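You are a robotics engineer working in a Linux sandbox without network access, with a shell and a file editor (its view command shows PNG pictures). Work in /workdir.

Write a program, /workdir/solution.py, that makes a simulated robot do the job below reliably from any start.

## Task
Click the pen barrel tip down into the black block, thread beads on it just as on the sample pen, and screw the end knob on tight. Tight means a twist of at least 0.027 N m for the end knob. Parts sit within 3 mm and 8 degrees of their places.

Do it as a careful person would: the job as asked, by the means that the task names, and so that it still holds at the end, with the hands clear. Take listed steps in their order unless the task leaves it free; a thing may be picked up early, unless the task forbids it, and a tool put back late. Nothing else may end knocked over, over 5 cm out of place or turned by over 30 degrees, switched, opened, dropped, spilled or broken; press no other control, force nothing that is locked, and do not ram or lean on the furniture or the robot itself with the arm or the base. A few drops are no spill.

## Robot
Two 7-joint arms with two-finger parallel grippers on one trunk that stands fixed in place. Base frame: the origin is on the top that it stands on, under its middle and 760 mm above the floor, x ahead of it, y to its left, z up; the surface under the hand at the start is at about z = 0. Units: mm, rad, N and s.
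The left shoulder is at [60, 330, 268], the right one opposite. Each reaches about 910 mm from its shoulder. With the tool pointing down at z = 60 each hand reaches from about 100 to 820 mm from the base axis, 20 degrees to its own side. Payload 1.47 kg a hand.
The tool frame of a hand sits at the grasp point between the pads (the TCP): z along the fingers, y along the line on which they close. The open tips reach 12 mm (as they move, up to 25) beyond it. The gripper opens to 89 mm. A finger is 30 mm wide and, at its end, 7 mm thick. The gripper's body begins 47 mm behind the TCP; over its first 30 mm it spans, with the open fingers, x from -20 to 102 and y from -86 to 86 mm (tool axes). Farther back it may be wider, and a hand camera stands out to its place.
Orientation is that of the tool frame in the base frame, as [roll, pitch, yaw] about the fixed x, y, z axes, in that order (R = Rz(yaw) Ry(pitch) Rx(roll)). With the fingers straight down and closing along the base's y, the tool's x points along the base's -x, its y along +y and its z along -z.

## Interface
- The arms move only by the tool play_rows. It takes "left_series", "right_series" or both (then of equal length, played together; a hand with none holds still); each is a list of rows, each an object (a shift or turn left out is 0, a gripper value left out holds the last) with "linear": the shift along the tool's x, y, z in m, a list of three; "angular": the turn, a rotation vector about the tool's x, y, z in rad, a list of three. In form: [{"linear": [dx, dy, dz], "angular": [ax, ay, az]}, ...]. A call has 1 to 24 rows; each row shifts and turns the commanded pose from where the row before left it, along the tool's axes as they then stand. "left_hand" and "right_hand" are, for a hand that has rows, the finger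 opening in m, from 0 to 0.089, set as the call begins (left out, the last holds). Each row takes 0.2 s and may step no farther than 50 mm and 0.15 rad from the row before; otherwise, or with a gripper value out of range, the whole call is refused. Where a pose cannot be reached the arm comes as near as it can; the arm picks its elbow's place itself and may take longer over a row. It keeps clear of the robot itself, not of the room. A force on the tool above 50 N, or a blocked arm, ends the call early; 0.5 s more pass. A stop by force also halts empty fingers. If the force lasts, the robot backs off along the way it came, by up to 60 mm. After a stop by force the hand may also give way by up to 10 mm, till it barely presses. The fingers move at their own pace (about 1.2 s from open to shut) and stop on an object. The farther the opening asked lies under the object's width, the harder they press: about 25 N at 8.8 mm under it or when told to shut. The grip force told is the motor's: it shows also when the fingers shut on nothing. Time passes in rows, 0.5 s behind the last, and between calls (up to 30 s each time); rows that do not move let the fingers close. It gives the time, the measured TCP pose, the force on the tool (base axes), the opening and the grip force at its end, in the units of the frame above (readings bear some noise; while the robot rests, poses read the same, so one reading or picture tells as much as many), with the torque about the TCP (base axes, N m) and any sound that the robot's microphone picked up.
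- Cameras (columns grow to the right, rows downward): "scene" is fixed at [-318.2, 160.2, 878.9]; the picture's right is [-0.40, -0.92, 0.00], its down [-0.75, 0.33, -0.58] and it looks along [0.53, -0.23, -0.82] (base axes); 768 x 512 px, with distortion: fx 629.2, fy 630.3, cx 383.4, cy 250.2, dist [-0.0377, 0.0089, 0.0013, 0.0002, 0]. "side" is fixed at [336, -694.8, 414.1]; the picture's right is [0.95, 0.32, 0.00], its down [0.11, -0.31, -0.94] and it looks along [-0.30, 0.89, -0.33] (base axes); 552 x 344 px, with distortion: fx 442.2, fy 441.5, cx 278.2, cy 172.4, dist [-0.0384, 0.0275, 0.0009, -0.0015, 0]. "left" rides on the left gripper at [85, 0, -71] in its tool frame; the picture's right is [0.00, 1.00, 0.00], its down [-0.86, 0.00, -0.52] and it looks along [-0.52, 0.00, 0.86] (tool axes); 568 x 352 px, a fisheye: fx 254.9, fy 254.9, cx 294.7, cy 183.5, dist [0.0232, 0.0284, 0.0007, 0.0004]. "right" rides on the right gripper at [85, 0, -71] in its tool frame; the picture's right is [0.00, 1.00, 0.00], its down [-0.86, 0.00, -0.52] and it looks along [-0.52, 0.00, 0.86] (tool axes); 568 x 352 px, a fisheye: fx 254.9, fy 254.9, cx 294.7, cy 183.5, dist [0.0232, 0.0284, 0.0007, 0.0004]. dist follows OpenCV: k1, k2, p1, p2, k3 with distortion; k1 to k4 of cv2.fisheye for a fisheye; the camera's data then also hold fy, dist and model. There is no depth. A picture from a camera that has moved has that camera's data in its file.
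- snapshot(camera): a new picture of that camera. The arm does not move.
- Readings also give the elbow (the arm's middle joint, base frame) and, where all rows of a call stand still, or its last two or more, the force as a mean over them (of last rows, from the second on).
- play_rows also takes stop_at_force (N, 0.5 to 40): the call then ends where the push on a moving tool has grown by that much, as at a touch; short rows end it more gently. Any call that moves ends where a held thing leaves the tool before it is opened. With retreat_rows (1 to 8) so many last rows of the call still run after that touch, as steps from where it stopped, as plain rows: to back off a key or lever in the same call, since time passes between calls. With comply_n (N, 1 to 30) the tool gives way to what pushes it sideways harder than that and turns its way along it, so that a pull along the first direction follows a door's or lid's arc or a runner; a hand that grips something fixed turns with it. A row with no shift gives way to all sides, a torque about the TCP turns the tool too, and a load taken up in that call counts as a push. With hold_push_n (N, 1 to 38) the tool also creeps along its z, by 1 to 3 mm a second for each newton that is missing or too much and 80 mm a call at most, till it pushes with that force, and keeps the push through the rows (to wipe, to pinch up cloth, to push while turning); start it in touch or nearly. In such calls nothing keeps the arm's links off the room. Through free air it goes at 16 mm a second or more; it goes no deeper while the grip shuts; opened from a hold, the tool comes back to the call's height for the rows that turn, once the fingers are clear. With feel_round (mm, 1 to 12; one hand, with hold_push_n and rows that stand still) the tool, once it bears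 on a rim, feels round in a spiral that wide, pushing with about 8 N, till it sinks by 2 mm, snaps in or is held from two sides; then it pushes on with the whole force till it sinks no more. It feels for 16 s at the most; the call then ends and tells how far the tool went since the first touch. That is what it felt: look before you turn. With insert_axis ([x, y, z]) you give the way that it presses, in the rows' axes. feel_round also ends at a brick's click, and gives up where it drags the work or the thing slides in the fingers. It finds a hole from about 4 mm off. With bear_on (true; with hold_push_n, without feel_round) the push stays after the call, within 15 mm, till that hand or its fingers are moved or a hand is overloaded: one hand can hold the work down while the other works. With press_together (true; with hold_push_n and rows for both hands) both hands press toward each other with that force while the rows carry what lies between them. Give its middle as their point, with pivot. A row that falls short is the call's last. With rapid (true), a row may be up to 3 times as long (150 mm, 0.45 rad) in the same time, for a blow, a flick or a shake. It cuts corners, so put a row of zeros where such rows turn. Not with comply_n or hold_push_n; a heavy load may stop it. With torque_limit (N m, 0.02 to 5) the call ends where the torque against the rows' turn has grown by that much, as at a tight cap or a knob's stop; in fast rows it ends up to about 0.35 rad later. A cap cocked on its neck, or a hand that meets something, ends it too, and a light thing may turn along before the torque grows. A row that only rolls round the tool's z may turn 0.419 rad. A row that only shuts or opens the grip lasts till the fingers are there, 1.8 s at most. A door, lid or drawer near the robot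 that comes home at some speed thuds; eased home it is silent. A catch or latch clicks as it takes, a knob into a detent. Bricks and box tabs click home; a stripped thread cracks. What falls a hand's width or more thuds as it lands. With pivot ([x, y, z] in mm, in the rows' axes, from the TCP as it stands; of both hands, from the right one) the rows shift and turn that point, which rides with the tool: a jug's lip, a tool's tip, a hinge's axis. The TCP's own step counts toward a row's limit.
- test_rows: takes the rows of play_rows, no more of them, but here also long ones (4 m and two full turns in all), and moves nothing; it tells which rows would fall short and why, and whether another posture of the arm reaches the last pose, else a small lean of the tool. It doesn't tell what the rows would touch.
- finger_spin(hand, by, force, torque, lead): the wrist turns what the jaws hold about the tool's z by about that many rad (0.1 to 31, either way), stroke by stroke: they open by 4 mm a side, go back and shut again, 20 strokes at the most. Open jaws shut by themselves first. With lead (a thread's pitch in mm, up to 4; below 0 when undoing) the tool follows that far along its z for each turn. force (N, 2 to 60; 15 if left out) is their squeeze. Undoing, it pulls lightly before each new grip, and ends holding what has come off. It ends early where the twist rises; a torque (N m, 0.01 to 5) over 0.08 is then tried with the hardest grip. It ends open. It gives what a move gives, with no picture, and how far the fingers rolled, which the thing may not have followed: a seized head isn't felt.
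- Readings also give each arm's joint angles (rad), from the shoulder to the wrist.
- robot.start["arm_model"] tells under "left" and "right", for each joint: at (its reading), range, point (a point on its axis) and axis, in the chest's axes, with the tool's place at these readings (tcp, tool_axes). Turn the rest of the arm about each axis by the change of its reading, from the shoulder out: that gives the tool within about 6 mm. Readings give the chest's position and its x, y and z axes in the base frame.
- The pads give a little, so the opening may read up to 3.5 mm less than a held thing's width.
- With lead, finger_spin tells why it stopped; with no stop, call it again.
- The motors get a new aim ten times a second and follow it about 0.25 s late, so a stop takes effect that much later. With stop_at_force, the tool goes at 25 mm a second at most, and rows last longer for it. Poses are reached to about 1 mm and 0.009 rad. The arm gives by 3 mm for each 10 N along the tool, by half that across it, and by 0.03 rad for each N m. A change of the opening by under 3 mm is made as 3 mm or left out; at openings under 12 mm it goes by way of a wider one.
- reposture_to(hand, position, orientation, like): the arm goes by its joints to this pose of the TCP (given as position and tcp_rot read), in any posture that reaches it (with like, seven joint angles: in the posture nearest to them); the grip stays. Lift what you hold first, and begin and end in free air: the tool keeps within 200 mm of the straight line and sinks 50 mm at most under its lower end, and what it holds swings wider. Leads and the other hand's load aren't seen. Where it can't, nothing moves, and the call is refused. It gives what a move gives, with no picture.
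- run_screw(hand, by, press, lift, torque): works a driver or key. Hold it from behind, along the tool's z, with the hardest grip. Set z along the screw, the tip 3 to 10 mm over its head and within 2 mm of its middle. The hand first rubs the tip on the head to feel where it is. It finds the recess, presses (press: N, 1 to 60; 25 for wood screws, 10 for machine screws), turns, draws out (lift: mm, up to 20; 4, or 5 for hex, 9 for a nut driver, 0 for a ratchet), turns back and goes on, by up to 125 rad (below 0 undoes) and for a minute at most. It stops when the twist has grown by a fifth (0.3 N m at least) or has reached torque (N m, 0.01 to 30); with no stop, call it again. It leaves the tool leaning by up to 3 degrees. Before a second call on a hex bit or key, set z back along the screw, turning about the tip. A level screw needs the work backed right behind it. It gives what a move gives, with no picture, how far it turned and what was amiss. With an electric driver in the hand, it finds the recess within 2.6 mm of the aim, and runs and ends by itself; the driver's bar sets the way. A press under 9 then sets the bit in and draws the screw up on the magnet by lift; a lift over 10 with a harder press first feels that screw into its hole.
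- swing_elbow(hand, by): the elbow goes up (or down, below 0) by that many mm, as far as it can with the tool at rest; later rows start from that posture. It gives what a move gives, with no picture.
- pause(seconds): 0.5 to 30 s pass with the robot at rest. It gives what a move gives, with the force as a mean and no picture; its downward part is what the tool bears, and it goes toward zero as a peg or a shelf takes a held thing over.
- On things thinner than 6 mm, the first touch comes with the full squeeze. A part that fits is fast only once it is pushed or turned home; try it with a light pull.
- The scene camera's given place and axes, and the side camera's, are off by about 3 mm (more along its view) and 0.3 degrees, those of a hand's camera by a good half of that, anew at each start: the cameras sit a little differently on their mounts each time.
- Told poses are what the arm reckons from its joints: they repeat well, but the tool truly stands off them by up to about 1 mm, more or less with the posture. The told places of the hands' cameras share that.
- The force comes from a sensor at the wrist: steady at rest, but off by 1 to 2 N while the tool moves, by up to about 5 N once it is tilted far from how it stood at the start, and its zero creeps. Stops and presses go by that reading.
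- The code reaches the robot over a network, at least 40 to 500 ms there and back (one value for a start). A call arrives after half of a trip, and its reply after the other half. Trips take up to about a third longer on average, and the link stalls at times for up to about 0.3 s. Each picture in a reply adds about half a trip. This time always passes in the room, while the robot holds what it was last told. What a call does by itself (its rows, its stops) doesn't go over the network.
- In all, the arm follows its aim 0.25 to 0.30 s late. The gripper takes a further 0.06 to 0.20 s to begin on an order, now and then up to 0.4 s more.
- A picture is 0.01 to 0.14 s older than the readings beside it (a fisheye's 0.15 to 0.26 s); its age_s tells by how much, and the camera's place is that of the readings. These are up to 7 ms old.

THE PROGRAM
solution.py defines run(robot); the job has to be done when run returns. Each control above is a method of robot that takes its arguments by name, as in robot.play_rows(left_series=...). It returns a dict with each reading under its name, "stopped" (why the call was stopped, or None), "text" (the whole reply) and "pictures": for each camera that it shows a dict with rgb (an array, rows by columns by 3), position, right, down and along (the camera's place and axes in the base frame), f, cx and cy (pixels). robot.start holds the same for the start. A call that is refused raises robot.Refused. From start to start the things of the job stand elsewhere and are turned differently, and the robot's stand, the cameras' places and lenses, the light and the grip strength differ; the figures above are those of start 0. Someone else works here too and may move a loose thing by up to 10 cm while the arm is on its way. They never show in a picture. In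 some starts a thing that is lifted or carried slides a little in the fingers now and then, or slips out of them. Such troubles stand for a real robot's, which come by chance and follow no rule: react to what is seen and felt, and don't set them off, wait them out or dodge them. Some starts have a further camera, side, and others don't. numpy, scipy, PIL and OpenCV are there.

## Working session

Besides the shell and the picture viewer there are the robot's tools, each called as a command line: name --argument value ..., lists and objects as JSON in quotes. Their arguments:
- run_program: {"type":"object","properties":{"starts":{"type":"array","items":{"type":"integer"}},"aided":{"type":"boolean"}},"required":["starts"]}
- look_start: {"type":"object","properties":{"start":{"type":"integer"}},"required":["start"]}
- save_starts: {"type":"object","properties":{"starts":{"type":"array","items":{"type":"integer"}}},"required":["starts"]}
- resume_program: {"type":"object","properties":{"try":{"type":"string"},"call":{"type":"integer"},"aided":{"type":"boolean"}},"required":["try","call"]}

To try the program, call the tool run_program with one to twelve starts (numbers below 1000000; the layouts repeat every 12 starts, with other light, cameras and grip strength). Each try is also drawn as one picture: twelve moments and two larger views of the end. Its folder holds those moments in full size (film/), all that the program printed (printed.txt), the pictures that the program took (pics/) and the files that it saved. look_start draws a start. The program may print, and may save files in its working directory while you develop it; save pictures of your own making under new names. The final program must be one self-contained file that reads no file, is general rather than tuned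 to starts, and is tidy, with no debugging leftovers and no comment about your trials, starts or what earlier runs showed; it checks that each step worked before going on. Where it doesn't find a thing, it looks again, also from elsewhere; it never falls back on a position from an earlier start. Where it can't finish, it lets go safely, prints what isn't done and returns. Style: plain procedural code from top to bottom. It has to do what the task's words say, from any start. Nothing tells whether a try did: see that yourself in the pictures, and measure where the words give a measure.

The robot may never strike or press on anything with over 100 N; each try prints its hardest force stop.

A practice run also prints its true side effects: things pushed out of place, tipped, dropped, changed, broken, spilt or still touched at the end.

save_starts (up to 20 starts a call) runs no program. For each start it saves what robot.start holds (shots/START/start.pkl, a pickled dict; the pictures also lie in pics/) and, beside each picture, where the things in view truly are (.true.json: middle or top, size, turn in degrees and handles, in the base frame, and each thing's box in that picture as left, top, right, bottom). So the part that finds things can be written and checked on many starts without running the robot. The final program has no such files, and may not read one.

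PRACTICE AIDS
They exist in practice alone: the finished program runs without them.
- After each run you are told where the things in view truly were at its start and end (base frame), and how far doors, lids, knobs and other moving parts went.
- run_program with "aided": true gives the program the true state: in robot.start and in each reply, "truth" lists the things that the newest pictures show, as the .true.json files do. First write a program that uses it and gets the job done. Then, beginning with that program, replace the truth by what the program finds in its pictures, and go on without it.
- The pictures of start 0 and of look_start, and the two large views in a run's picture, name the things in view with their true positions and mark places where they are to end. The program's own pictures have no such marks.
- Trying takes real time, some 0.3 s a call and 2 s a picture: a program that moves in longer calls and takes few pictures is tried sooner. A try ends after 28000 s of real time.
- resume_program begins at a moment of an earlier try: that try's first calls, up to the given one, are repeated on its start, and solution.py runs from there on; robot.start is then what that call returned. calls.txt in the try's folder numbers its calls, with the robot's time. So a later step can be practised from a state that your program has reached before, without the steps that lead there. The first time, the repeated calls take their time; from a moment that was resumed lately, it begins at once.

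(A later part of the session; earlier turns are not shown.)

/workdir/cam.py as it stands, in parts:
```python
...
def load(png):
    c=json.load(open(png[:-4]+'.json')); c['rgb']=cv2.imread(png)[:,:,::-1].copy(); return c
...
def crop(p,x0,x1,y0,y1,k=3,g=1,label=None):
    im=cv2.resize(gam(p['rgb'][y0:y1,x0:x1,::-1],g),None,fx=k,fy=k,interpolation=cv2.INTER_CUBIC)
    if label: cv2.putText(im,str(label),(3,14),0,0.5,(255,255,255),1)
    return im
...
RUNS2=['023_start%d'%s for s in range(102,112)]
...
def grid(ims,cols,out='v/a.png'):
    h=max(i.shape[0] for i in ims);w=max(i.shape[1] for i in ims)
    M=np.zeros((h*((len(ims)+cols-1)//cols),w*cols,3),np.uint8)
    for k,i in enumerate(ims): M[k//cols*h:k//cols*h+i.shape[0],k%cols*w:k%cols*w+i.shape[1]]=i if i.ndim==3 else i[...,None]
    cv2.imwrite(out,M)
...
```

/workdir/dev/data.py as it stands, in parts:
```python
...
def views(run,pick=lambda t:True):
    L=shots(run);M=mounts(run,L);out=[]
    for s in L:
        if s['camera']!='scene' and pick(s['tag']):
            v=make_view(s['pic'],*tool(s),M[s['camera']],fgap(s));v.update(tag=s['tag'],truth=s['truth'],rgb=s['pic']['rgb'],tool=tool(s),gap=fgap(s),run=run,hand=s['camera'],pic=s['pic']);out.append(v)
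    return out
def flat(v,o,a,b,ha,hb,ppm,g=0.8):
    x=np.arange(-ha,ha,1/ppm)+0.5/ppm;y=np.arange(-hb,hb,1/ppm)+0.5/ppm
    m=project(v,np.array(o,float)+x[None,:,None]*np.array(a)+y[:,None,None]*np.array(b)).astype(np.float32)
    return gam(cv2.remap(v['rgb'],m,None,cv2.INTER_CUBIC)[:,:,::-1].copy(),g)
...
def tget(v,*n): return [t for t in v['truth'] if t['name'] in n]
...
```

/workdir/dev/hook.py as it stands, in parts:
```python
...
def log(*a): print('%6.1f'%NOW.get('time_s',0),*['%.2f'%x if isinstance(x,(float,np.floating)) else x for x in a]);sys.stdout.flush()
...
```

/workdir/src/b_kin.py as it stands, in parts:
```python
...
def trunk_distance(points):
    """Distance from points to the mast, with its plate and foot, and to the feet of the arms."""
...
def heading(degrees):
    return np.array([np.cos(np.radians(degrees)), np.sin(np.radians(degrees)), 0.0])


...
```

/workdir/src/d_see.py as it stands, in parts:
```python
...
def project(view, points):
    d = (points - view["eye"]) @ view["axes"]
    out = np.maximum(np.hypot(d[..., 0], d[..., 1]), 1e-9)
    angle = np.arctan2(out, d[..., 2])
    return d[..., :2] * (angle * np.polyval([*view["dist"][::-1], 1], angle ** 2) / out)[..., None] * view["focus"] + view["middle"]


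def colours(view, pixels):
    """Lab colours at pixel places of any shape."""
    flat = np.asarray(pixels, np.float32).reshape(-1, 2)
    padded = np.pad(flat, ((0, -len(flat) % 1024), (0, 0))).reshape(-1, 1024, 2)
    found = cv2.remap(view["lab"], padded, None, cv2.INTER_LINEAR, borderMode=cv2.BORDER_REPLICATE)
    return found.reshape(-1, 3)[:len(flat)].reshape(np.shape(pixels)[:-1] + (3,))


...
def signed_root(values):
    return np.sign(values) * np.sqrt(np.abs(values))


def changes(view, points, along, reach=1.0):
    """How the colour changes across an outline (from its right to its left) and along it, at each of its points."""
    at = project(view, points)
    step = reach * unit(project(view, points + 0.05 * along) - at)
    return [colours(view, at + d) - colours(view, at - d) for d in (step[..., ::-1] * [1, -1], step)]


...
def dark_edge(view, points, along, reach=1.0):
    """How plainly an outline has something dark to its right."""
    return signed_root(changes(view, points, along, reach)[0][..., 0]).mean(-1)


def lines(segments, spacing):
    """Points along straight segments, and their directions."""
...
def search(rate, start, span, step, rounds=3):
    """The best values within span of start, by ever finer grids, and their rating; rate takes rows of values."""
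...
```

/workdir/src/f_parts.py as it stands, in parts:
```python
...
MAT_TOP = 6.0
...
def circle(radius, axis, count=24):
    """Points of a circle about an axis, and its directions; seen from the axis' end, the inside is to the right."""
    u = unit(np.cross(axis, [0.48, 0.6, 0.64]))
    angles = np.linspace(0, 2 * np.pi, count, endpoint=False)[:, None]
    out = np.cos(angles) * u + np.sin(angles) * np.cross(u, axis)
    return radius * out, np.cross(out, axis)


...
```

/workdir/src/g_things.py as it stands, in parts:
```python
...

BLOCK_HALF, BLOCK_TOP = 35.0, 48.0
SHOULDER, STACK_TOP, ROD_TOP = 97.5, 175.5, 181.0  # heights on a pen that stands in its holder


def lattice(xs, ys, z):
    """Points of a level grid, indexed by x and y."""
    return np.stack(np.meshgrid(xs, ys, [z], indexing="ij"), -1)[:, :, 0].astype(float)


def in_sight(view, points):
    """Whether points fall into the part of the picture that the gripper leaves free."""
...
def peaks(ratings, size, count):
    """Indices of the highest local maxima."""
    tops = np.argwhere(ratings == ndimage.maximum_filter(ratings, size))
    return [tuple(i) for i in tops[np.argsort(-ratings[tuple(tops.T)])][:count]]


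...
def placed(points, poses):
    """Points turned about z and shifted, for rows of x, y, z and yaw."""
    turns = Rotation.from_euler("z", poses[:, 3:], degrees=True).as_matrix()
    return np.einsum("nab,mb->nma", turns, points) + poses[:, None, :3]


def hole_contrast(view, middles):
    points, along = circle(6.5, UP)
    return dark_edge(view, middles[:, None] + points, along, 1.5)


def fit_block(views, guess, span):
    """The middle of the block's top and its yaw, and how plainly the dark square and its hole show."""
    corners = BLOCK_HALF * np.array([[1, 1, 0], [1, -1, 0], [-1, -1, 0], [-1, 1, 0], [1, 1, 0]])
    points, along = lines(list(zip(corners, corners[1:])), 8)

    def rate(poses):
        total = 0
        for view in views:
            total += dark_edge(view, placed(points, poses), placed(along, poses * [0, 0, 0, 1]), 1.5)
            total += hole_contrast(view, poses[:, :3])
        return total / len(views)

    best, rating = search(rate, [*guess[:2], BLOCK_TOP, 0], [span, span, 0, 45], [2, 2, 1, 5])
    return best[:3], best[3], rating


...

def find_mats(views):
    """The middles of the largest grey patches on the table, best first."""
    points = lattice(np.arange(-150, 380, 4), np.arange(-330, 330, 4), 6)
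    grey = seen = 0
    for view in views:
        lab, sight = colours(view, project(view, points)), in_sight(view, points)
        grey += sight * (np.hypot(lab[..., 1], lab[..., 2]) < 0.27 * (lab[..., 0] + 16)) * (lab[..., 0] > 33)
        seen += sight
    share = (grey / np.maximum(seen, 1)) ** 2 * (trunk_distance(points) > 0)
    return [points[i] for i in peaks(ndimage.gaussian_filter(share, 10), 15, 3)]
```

```bash
cd /workdir; cat > v/t.py <<'E'
exec(open('/workdir/dev/data.py').read())
ims=[]
for run in ('025_start120','025_start122'):
    V=views(run)
    ims+=[v['rgb'][:,:,::-1].copy() for v in V if v['tag']=='overview']
    if run.endswith('122'): ims+=[v['rgb'][:,:,::-1].copy() for v in V if v['tag']=='survey']
    for v in V:
        for t in v['truth']:
            if t['name']=='bead board': b=t
    print(b)
grid(ims,3)
E
python3 v/t.py
```

```text
Traceback (most recent call last):
  File "/workdir/v/t.py", line 10, in <module>
    print(b)
          ^
NameError: name 'b' is not defined
```

```bash
cd /workdir; sed -i '/print(b)/d' v/t.py; python3 v/t.py; python3 - <<'E'
import json,glob
for s in range(12):
    for f in glob.glob(f'/workdir/shots/{s}/pics/*.true.json'):
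        for t in json.load(open(f))['things']:
            if t['name'] in('bead board','sample stand') : print(s,f[-20:],t)
E
```

```text
(no output)
```

View /workdir/v/a.png

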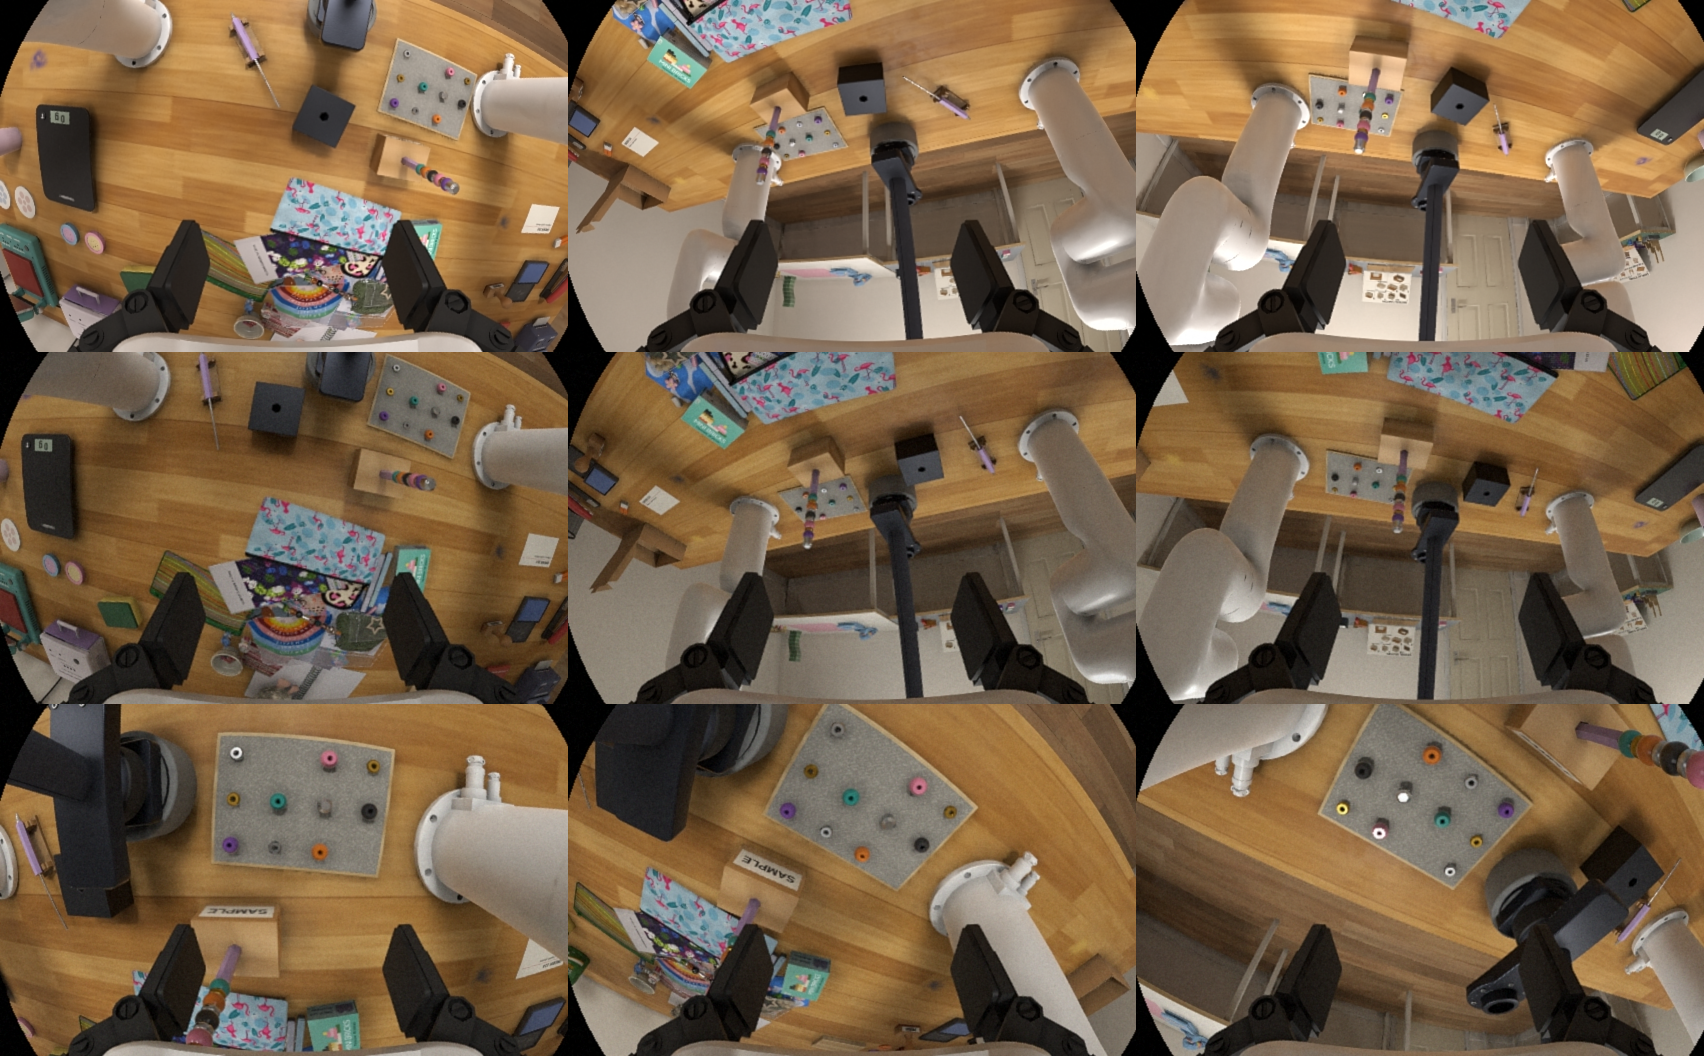

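```bash
cd /workdir; cat > v/t.py <<'E'
exec(open('/workdir/dev/data.py').read())
V=views('025_start122')
ims=[]
for v in V:
    if v['tag']=='survey':
        im=flat(v,[24,151,6],heading(-95),heading(-95-90),110,85,3)
        for x in range(-100,101,10):
            for y in range(-80,81,10): cv2.circle(im,(int((x+110)*3),int((y+85)*3)),2 if x%50==0 and y%50==0 else 1,(0,0,255),-1)
        ims.append(im)
grid(ims,3)
E
python3 v/t.py
```

```text
(no output)
```

View /workdir/v/a.png

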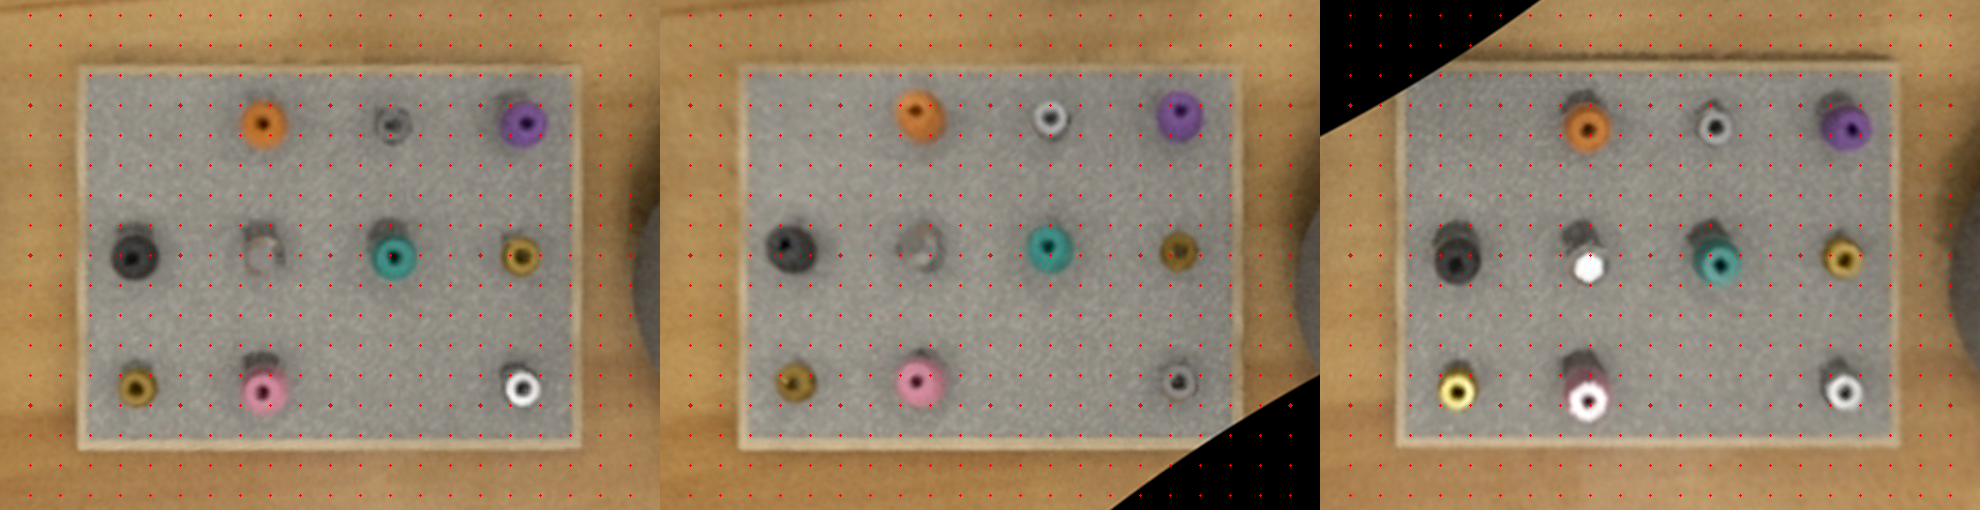

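```bash
cd /workdir; python3 - <<'E'
import re
s=open('src/g_things.py').read()
i=s.index('def find_mats')
s=s[:i]+'''def fit_mat(views, guess, span):
    """The middle of the bead board's top and its yaw, as x, y, z, yaw; and how plainly its grey felt ends at its outline."""
    points, along = lines(rectangle(MAT_HALF - 2), 10)

    def rate(poses):
        outline, turned = placed(points, poses), placed(along, poses * [0, 0, 0, 1])
        steps = [signed_root(changes(view, outline, turned, 2)[0][..., 2]) for view in views]
        sights = [in_sight(view, outline) for view in views]
        return (np.sum(np.multiply(steps, sights), 0) / np.maximum(np.sum(sights, 0), 1)).mean(-1)

    return search(rate, guess, span, [4, 4, 1, 5])


def find_mat(views):
    points = lattice(np.arange(-150, 380, 4), np.arange(-330, 330, 4), MAT_TOP)
    grey = seen = 0
    for view in views:
        lab, sight = colours(view, project(view, points)), in_sight(view, points)
        even = np.linalg.norm(np.gradient(lab, axis=(0, 1)), axis=(0, -1)) < 6
        grey += sight * even * (np.hypot(lab[..., 1], lab[..., 2]) < 0.27 * (lab[..., 0] + 16)) * (lab[..., 0] > 33)
        seen += sight
    share = (grey / np.maximum(seen, 1)) ** 2 * (trunk_distance(points) > 0)
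    fits = [fit_mat(views, [*points[i], 0], [16, 16, 0, 90]) for i in peaks(ndimage.gaussian_filter(share, 10), 15, 3)]
    return max(fits, key=lambda fit: fit[1])


'''
s=s.replace('''    corners = BLOCK_HALF * np.array([[1, 1, 0], [1, -1, 0], [-1, -1, 0], [-1, 1, 0], [1, 1, 0]])
    points, along = lines(list(zip(corners, corners[1:])), 8)
''','''    points, along = lines(rectangle([BLOCK_HALF, BLOCK_HALF, 0]), 8)
''')
s=s.replace('''def hole_contrast''','''def rectangle(half):
    """The sides of a level rectangle, clockwise."""
    corners = np.array([[1, 1, 0], [1, -1, 0], [-1, -1, 0], [-1, 1, 0], [1, 1, 0]]) * half
    return list(zip(corners, corners[1:]))


def hole_contrast''')
s=s.replace("BLOCK_HALF, BLOCK_TOP = 35.0, 48.0\n","BLOCK_HALF, BLOCK_TOP = 35.0, 48.0\nMAT_HALF = np.array([83.0, 63.0, 3.0])\n")
open('src/g_things.py','w').write(s)
E
cat > v/t.py <<'E'
exec(open('/workdir/dev/data.py').read())
for run in ('025_start120','025_start122'):
    V=views(run)
    t=time.time();m=find_mat([v for v in V if v['tag']=='overview']);print(m,time.time()-t)
    print(fit_mat([v for v in V if v['tag']=='survey'],m[0],[4,4,0,5]))
    print(fit_mat([v for v in V if v['tag']=='overview'],[378,62,6,0],[16,16,0,90]))
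E
python3 v/t.py
```

```text
(array([ 83.  , 179.  ,   6.  ,  86.88]), np.float64(3.351746719507944)) 0.3264329433441162
(array([ 79.  , 177.  ,   6.  ,  86.25]), np.float64(3.673923555229391))
(array([363. ,  45. ,   6. , -17.5]), np.float64(2.0162306992071017))
(array([ 24.5 , 151.5 ,   6.  ,  85.62]), np.float64(3.859878049010322)) 0.3330533504486084
(array([ 24. , 151.5,   6. ,  85. ]), np.float64(4.11793740874245))
(array([390.5 ,  47.  ,   6.  , -81.25]), np.float64(1.4274996513766902))
```

```bash
cd /workdir; for s in 102 109; do echo == $s; sed -n '/^KNOB/,$p' runs/023_start$s/log.txt | cut -c1-330 | head -32; done; grep -h -A3 '^barrel grip' runs/023_start10[2-7]/log.txt | cut -c1-200 | head -12
```

```text
== 102
KNOB 12.9 [-0.93 -0.11 21.3 ]
  rod 12.9 [-1.82  0.04 21.11]
down right [108.   11.3 208.3] F [0.3, 0.1, 0.0] M [0.07, -0.02, 0.0] gap 12.9 27.4 t 389.2 stopped in row 1 (right hand): the force on the tool changed by as much as was asked; the commanded pose now lies on the row's line, as far along as the tool got []
   TRUE end knob [([107.0, 11.0, 187.0], -58.0, 0)]
   TRUE pen barrel [([107.0, 11.0, 96.0], 153.0, 0)]
time_s: 450.2   |fingers rolled: 16.755   |strokes: 6
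 right [107.5  12.9 205.6] F [-0.1, -0.2, 0.0] M [0.03, -0.02, 0.01] gap 20.1 0.0 t 450.2  []
   TRUE end knob [([108.0, 12.0, 185.0], 60.0, 0)]
time_s: 511.5   |fingers rolled: 15.708   |strokes: 6
 right [105.9  10.9 204.5] F [-0.1, -0.1, 0.0] M [0.01, -0.02, 0.01] gap 19.8 0.0 t 511.5  []
   TRUE end knob [([106.0, 11.0, 183.0], -122.0, 1)]
time_s: 547.0   |fingers rolled: 4.939   |strokes: 4   |stopped: the twist at the wrist rose to the torque asked for
 right [105.   11.7 203.4] F [0.0, 0.2, 0.2] M [-0.03, 0.0, 0.0] gap 20.1 0.0 t 547.0 the twist at the wrist rose to the torque asked for []
   TRUE end knob [([105.0, 11.0, 183.0], -61.0, 1)]
time_s: 547.0
left_position: [471.3, 600.5, 323.7]
left_tcp_rot: [-3.133, 0.082, 2.068]
left_force: [-1.0, 1.2, 0.3]
left_mean force: [-0.98, 1.24, 0.31]
left_moment: [-0.18, -0.15, 0.0]
left_finger_gap: 30.4
left_finger_force: 0.1
left_joint angles: [-1.518, 0.096, 0.948, 1.696, 0.003, 1.403, 1.494]
left_elbow: [106.1, 385.8, 557.0]
right_position: [105.0, 11.7, 203.4]
right_tcp_rot: [3.122, 0.004, 1.071]
right_force: [0.0, 0.2, 0.2]
right_mean force: [0.06, 0.14, 0.18]
right_moment: [-0.03, 0.0, 0.0]
right_finger_gap: 20.1
right_finger_force: 0.0
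right_joint angles: [-0.492, 0.813, 2.135, 2.445, -0.703, 1.306, 0.979]
== 109
KNOB 12.9 [-1.02 -0.14 21.6 ]
  rod 12.9 [-2.95  1.04 23.39]
down right [104.3  18.1 210.4] F [-0.4, 0.3, 0.2] M [0.09, -0.07, -0.01] gap 12.9 28.2 t 374.7 stopped in row 1 (right hand): the force on the tool changed by as much as was asked; the commanded pose now lies on the row's line, as far along as the tool got []
   TRUE end knob [([102.0, 17.0, 187.0], -26.0, 0)]
   TRUE pen barrel [([103.0, 18.0, 95.0], 147.0, 0)]
time_s: 436.9   |fingers rolled: 16.755   |strokes: 6
 right [105.8  19.9 212.9] F [0.0, -0.2, 0.3] M [0.03, -0.01, 0.0] gap 20.4 0.1 t 436.9  []
   TRUE end knob [([106.0, 18.0, 185.0], 94.0, 1)]
time_s: 464.4   |fingers rolled: 3.142   |strokes: 2   |stopped: the grip shut on nothing
 right [105.2  20.8 216.3] F [0.5, -0.4, 0.5] M [0.01, 0.05, -0.01] gap 0.0 21.2 t 464.4 the grip shut on nothing []
   TRUE end knob [([105.0, 20.0, 185.0], -87.0, 1)]
time_s: 464.4
left_position: [471.1, 600.5, 323.6]
left_tcp_rot: [-3.136, 0.086, 2.07]
left_force: [0.2, -0.2, 0.2]
left_mean force: [0.19, -0.22, -0.02]
left_moment: [0.04, 0.04, 0.0]
left_finger_gap: 30.0
left_finger_force: 0.0
left_joint angles: [-1.524, 0.091, 0.948, 1.702, 0.012, 1.398, 1.489]
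left_elbow: [104.9, 385.0, 557.1]
right_position: [105.2, 20.8, 216.3]
right_tcp_rot: [3.134, 0.005, 2.089]
right_force: [0.5, -0.4, 0.5]
right_mean force: [0.37, -0.29, 0.97]
right_moment: [0.01, 0.05, -0.01]
right_finger_gap: 0.0
right_finger_force: 21.2
right_joint angles: [-0.309, 1.014, 2.08, 2.379, -0.846, 1.48, 0.093]
right_elbow: [298.0, -358.0, 445.1]
chest position: [-0.0, -0.1, 267.8]
chest axes: [[1.0, 0.0, 0.0], [0.0, 1.0, 0.0], [0.0, 0.0, 1.0]]
barrel grip None 12.9 [23.08  0.68 11.52]
  up None 12.9 [24.12  0.26 11.69] 90
  over 12.9 [22.7  -0.03 11.77] 0
  in left [123.6   2.7  76.9] F [-0.7, -0.2, 8.2] M [0.02, 0.14, 0.07] gap 12.9 28.3 t 90.6  [('heard', 'snap')]
--
barrel grip None 12.9 [24.6   0.55 10.82]
  up None 12.9 [24.61  0.4  11.54] 90
  over 12.9 [24.55  0.73 11.78] 0
  in left [182.6  13.2  74.2] F [0.4, 2.4, 7.6] M [-0.23, 0.45, 0.37] gap 12.9 25.5 t 84.5  [('heard', 'snap')]
--
barrel grip None 12.8 [24.9  -0.09 10.82]
  up None 12.8 [24.75 -0.29 10.96] 90
```

```bash
cd /workdir; cat > v/t.py <<'E'
exec(open('/workdir/dev/data.py').read())
ims=[]
for run in RUNS2[:1]:
    V=views(run,lambda t:t in('bar60','barup','bar30','bar5','barback','rod0','after4','rodk','onk'))
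    ims+=[crop(v['pic'],130,460,0,352,1.6,0.8,v['tag']) for v in V]
grid(ims,5)
E
python3 v/t.py
```

```text
(no output)
```

View /workdir/v/a.png

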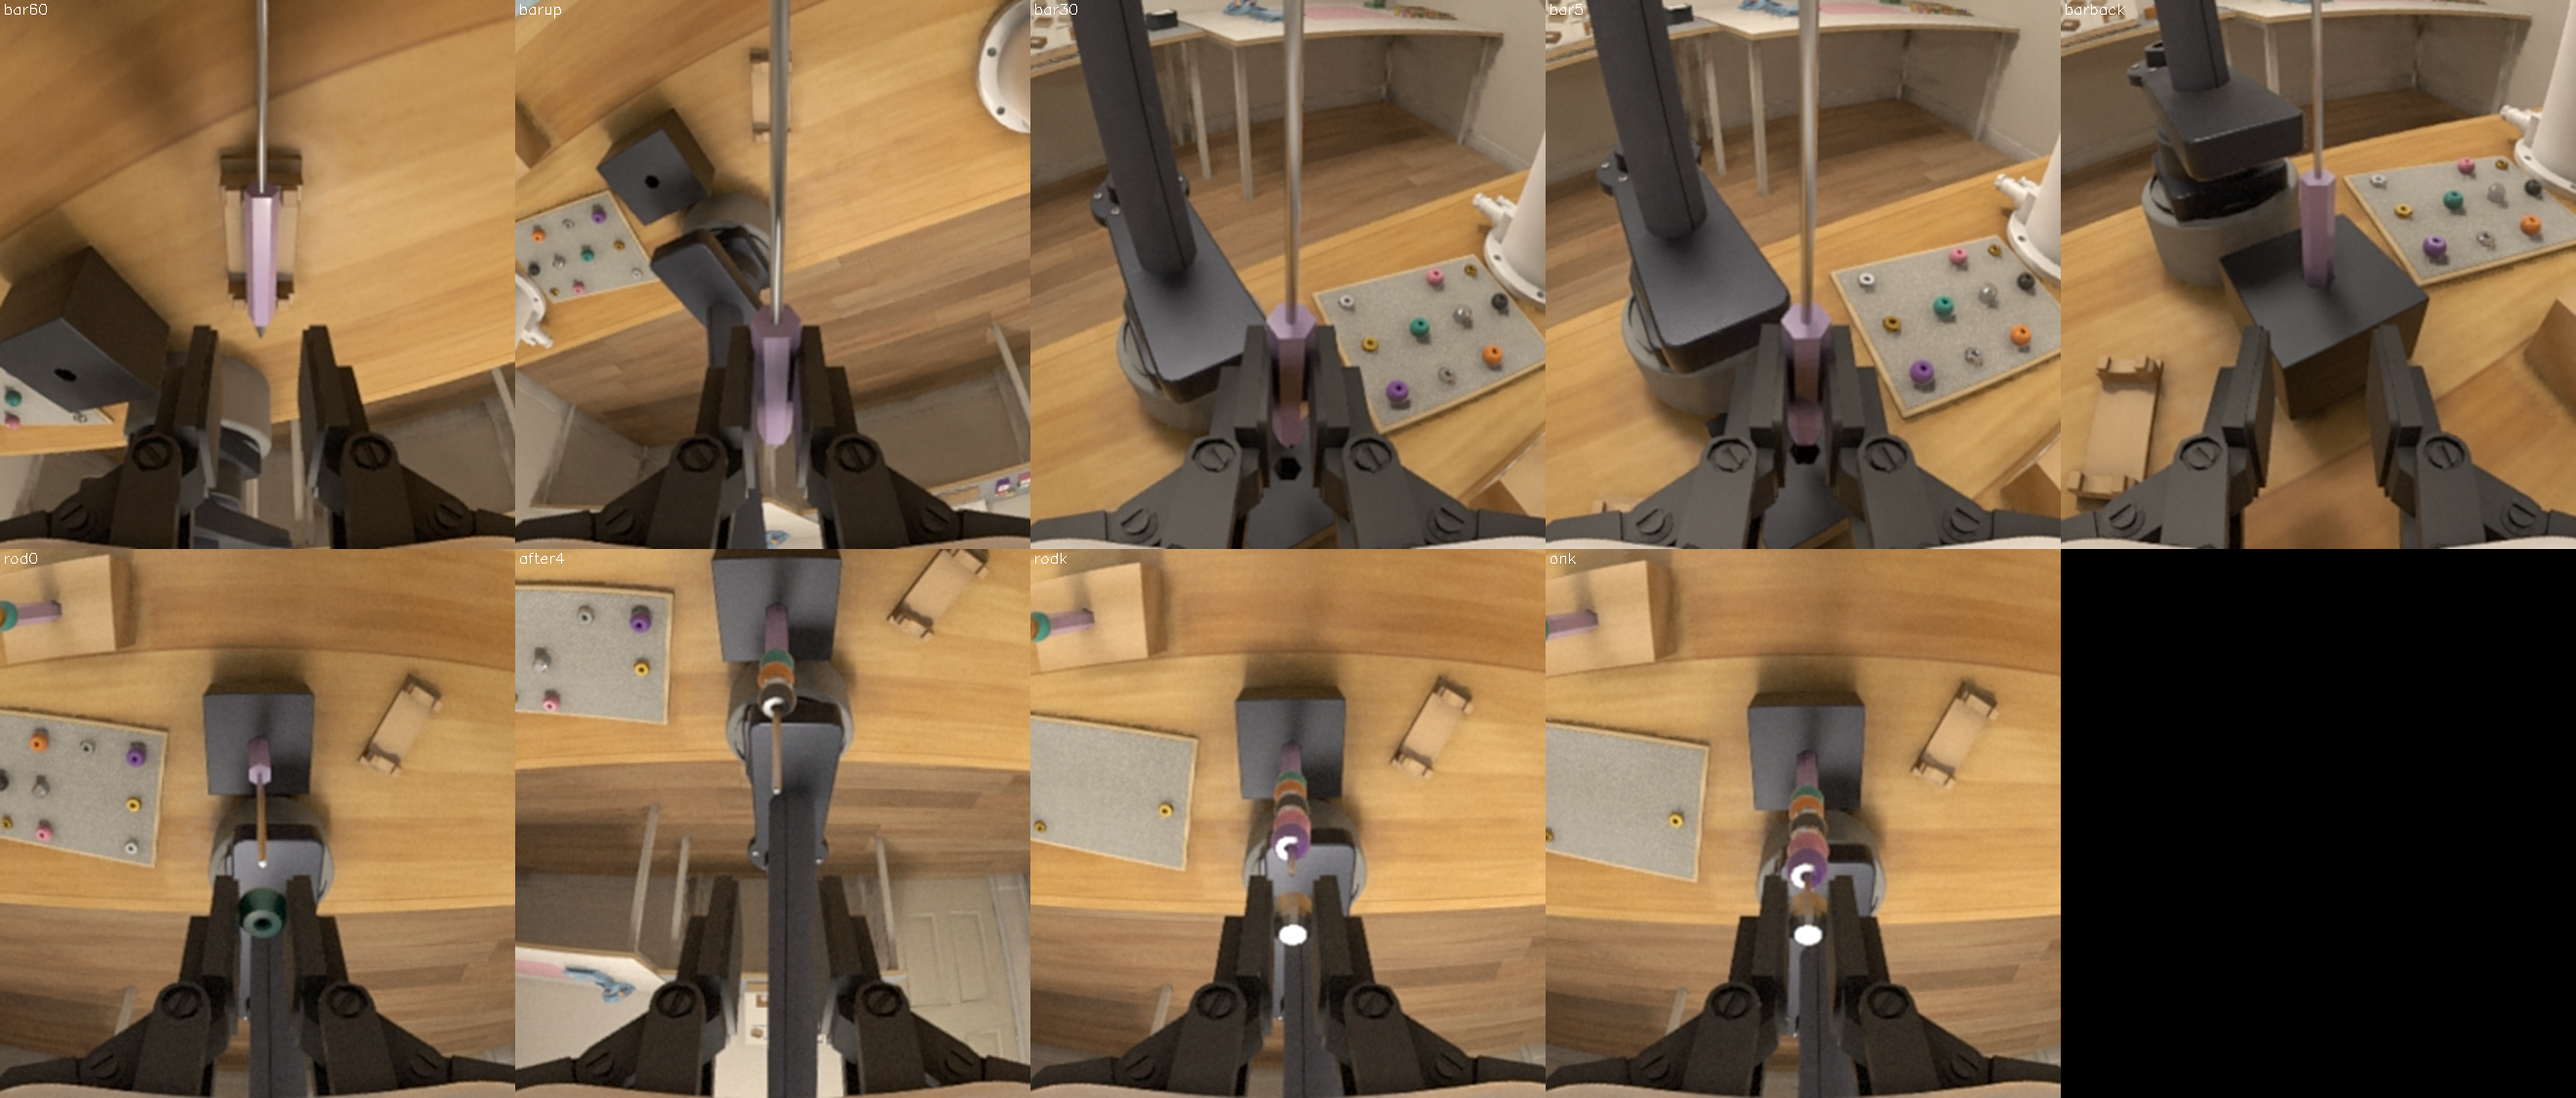

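```bash
cd /workdir; python3 - <<'E'
s=open('src/g_things.py').read()
a=s.index('def fit_block');b=s.index('def fit_mat')
s=s[:a]+'''def fit_block(views, guess, span, empty):
    """The middle of the block's top and its yaw, and how plainly the dark square shows, and its hole if that is empty."""
    points, along = lines(rectangle([BLOCK_HALF, BLOCK_HALF, 0]), 8)

    def rate(poses):
        total = 0
        for view in views:
            total += dark_edge(view, placed(points, poses), placed(along, poses * [0, 0, 0, 1]), 1.5)
            total += hole_contrast(view, poses[:, :3]) if empty else 0
        return total / len(views)

    best, rating = search(rate, [*guess[:2], BLOCK_TOP, 0], [span, span, 0, 45], [2, 2, 1, 5])
    return best[:3], best[3], rating


def find_block(views, empty=True):
    points = lattice(np.arange(0, 380, 2), np.arange(-280, 280, 2), BLOCK_TOP)
    out = 2 * np.hypot(*np.mgrid[-15:16, -15:16])
    hole, top = out <= 4, (out >= 10) & (out <= 30)
    guesses = []
    for view in views:
        lab = colours(view, project(view, points))
        light = np.log(lab[..., 0] + 8)
        inner, mean = (cv2.filter2D(light, -1, k / k.sum()) for k in (hole, top))
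        spread = np.sqrt(np.maximum(cv2.filter2D(light ** 2, -1, top / top.sum()) - mean ** 2, 0))
        if empty:
            ratings = mean - inner - 2 * spread - np.maximum(mean - 4, 0)
        else:
            ratings = ndimage.gaussian_filter(((lab[..., 0] < 50) & (np.hypot(lab[..., 1], lab[..., 2]) < 12)) * 1.0, 10)
        ratings = ratings - 9 * ~in_sight(view, points) - 9 * (trunk_distance(points) < 25)
        guesses += [points[i] for i in peaks(ratings, 15, 2 if empty else 4)]
    return max((fit_block([view for view in views if in_sight(view, guess)] or views, guess, 4 if empty else 20, empty)
                for guess in guesses), key=lambda fit: fit[2])


'''+s[b:]
open('src/g_things.py','w').write(s)
E
cat > v/t.py <<'E'
exec(open('/workdir/dev/data.py').read())
for run in RUNS2:
    V=views(run,lambda t:t in('block','barup','bar30','high3','high7','up5','after2','after8'))
    b=[t for v in V for t in tget(v,'steel pen block')][-1]
    out=[]
    for v in V:
        c=np.r_[b['centre'][:2],48]
        if v['tag']=='bar30':
            o,r=search(lambda x:hole_contrast(v,c+x@np.eye(3)[:2]),[0,0],8,1)
            o2,r2=search(lambda x:hole_contrast(v,c+[25,0,0]+x@np.eye(3)[:2]),[0,0],8,1)
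            out.append('%s %s %.1f (%.1f)'%(v['tag'],o.round(1),r,r2))
        elif in_sight(v,c):
            top,yaw,r=find_block([v],v['tag'] in('block','barup'))
            out.append('%s %s %.0f %.1f'%(v['tag'],(top-c)[:2].round(1),(yaw-b['yaw']+45)%90-45,r))
    print(run[-3:],' | '.join(out))
E
python3 v/t.py
```

```text
102 block [-0.2 -0.2] -0 7.7 | barup [-18.8 177. ] 28 6.1 | bar30 [-0.6  0.2] 3.9 (1.2) | after2 [6. 1.] 0 3.0 | high3 [-111.5 -261. ] -1 2.5 | up5 [-2.5  1.8] 3 2.6 | high7 [0.  1.5] 0 2.5 | after8 [9.8 1.5] -2 2.9
103 block [-0.2 -1.2] 1 8.7 | bar30 [-0.9 -0.5] 5.4 (1.2) | after2 [-101.5   -3. ] 13 2.8 | high3 [-96.5 -66. ] 12 3.5 | high7 [-128.8  -53.8] 14 3.3 | after8 [-99.8 -17.5] 12 2.8
104 block [-0.5 -0.5] 1 7.8 | bar30 [-0.1  0.1] 5.1 (1.1) | after2 [-70.2  -8.5] 30 3.2 | high3 [-82.  -65.8] 29 3.6 | high7 [-111.2  -46. ] 28 3.2 | after8 [-68.5  -9.2] 29 2.7
105 block [-0.5 -2. ] 0 7.4 | barup [-106.  182.] -20 6.6 | bar30 [-0.2 -0.6] 5.3 (1.3) | after2 [-102.     8.2] 5 2.9 | high3 [-128.2  -50. ] 10 3.0 | up5 [-123.   -38.5] 9 3.3 | after8 [-104.8   -2.5] 9 3.0
106 block [ 0.  -1.2] 1 8.3 | bar30 [-0.1 -1.1] 5.0 (2.9) | after2 [13.  -1.2] -1 2.7 | high3 [-87.8 -36. ] 12 3.1 | high7 [ 2.8 22. ] 1 2.8 | after8 [6.5 0.5] 0 2.9
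107 block [-0.5 -1. ] -0 7.3 | bar30 [ 0.2 -0.9] 4.6 (1.4)
108 block [-1.2 -0.8] -1 7.1 | bar30 [-0.1 -0.8] 4.6 (1.1) | after2 [-96.8  -8. ] 15 2.8 | up5 [ 8.2 19.2] 0 2.6 | high7 [0.8 0. ] -0 3.5 | after8 [-96.8   4.2] 13 3.3
109 block [ 0.8 -0.8] 0 7.9 | barup [ 0.5 -0.2] -4 6.5 | bar30 [ 0.2 -0.5] 4.0 (1.7) | after2 [13.8  0.5] 1 2.8 | high3 [-45.2 -66.8] 6 3.3 | up5 [ 9. 19.] -2 2.3 | high7 [256.5 -10.8] 35 3.3 | after8 [2.8 2. ] -1 3.0
110 block [ 0.2 -0.8] -1 8.7 | barup [ 0.  -0.8] 5 6.3 | bar30 [-0.1 -0.4] 5.7 (1.4) | after2 [11.5  0.2] -2 2.7 | high3 [289.  217.8] -4 3.0 | up5 [253.5  76.8] 36 3.4 | high7 [238.2  65. ] -9 3.8 | after8 [13.2  0.5] -2 2.5
111 block [-0.8  0.2] 0 6.9 | barup [-77.8 232.8] 30 5.4 | bar30 [-0.4  0. ] 4.0 (1.4) | after2 [ 30.8 357.5] -13 2.2 | high3 [271.  183.2] -31 2.7 | up5 [-45.8  29. ] -16 2.7 | high7 [228.5  44.2] -25 3.7 | after8 [ 32.8 224.8] -17 2.5
```

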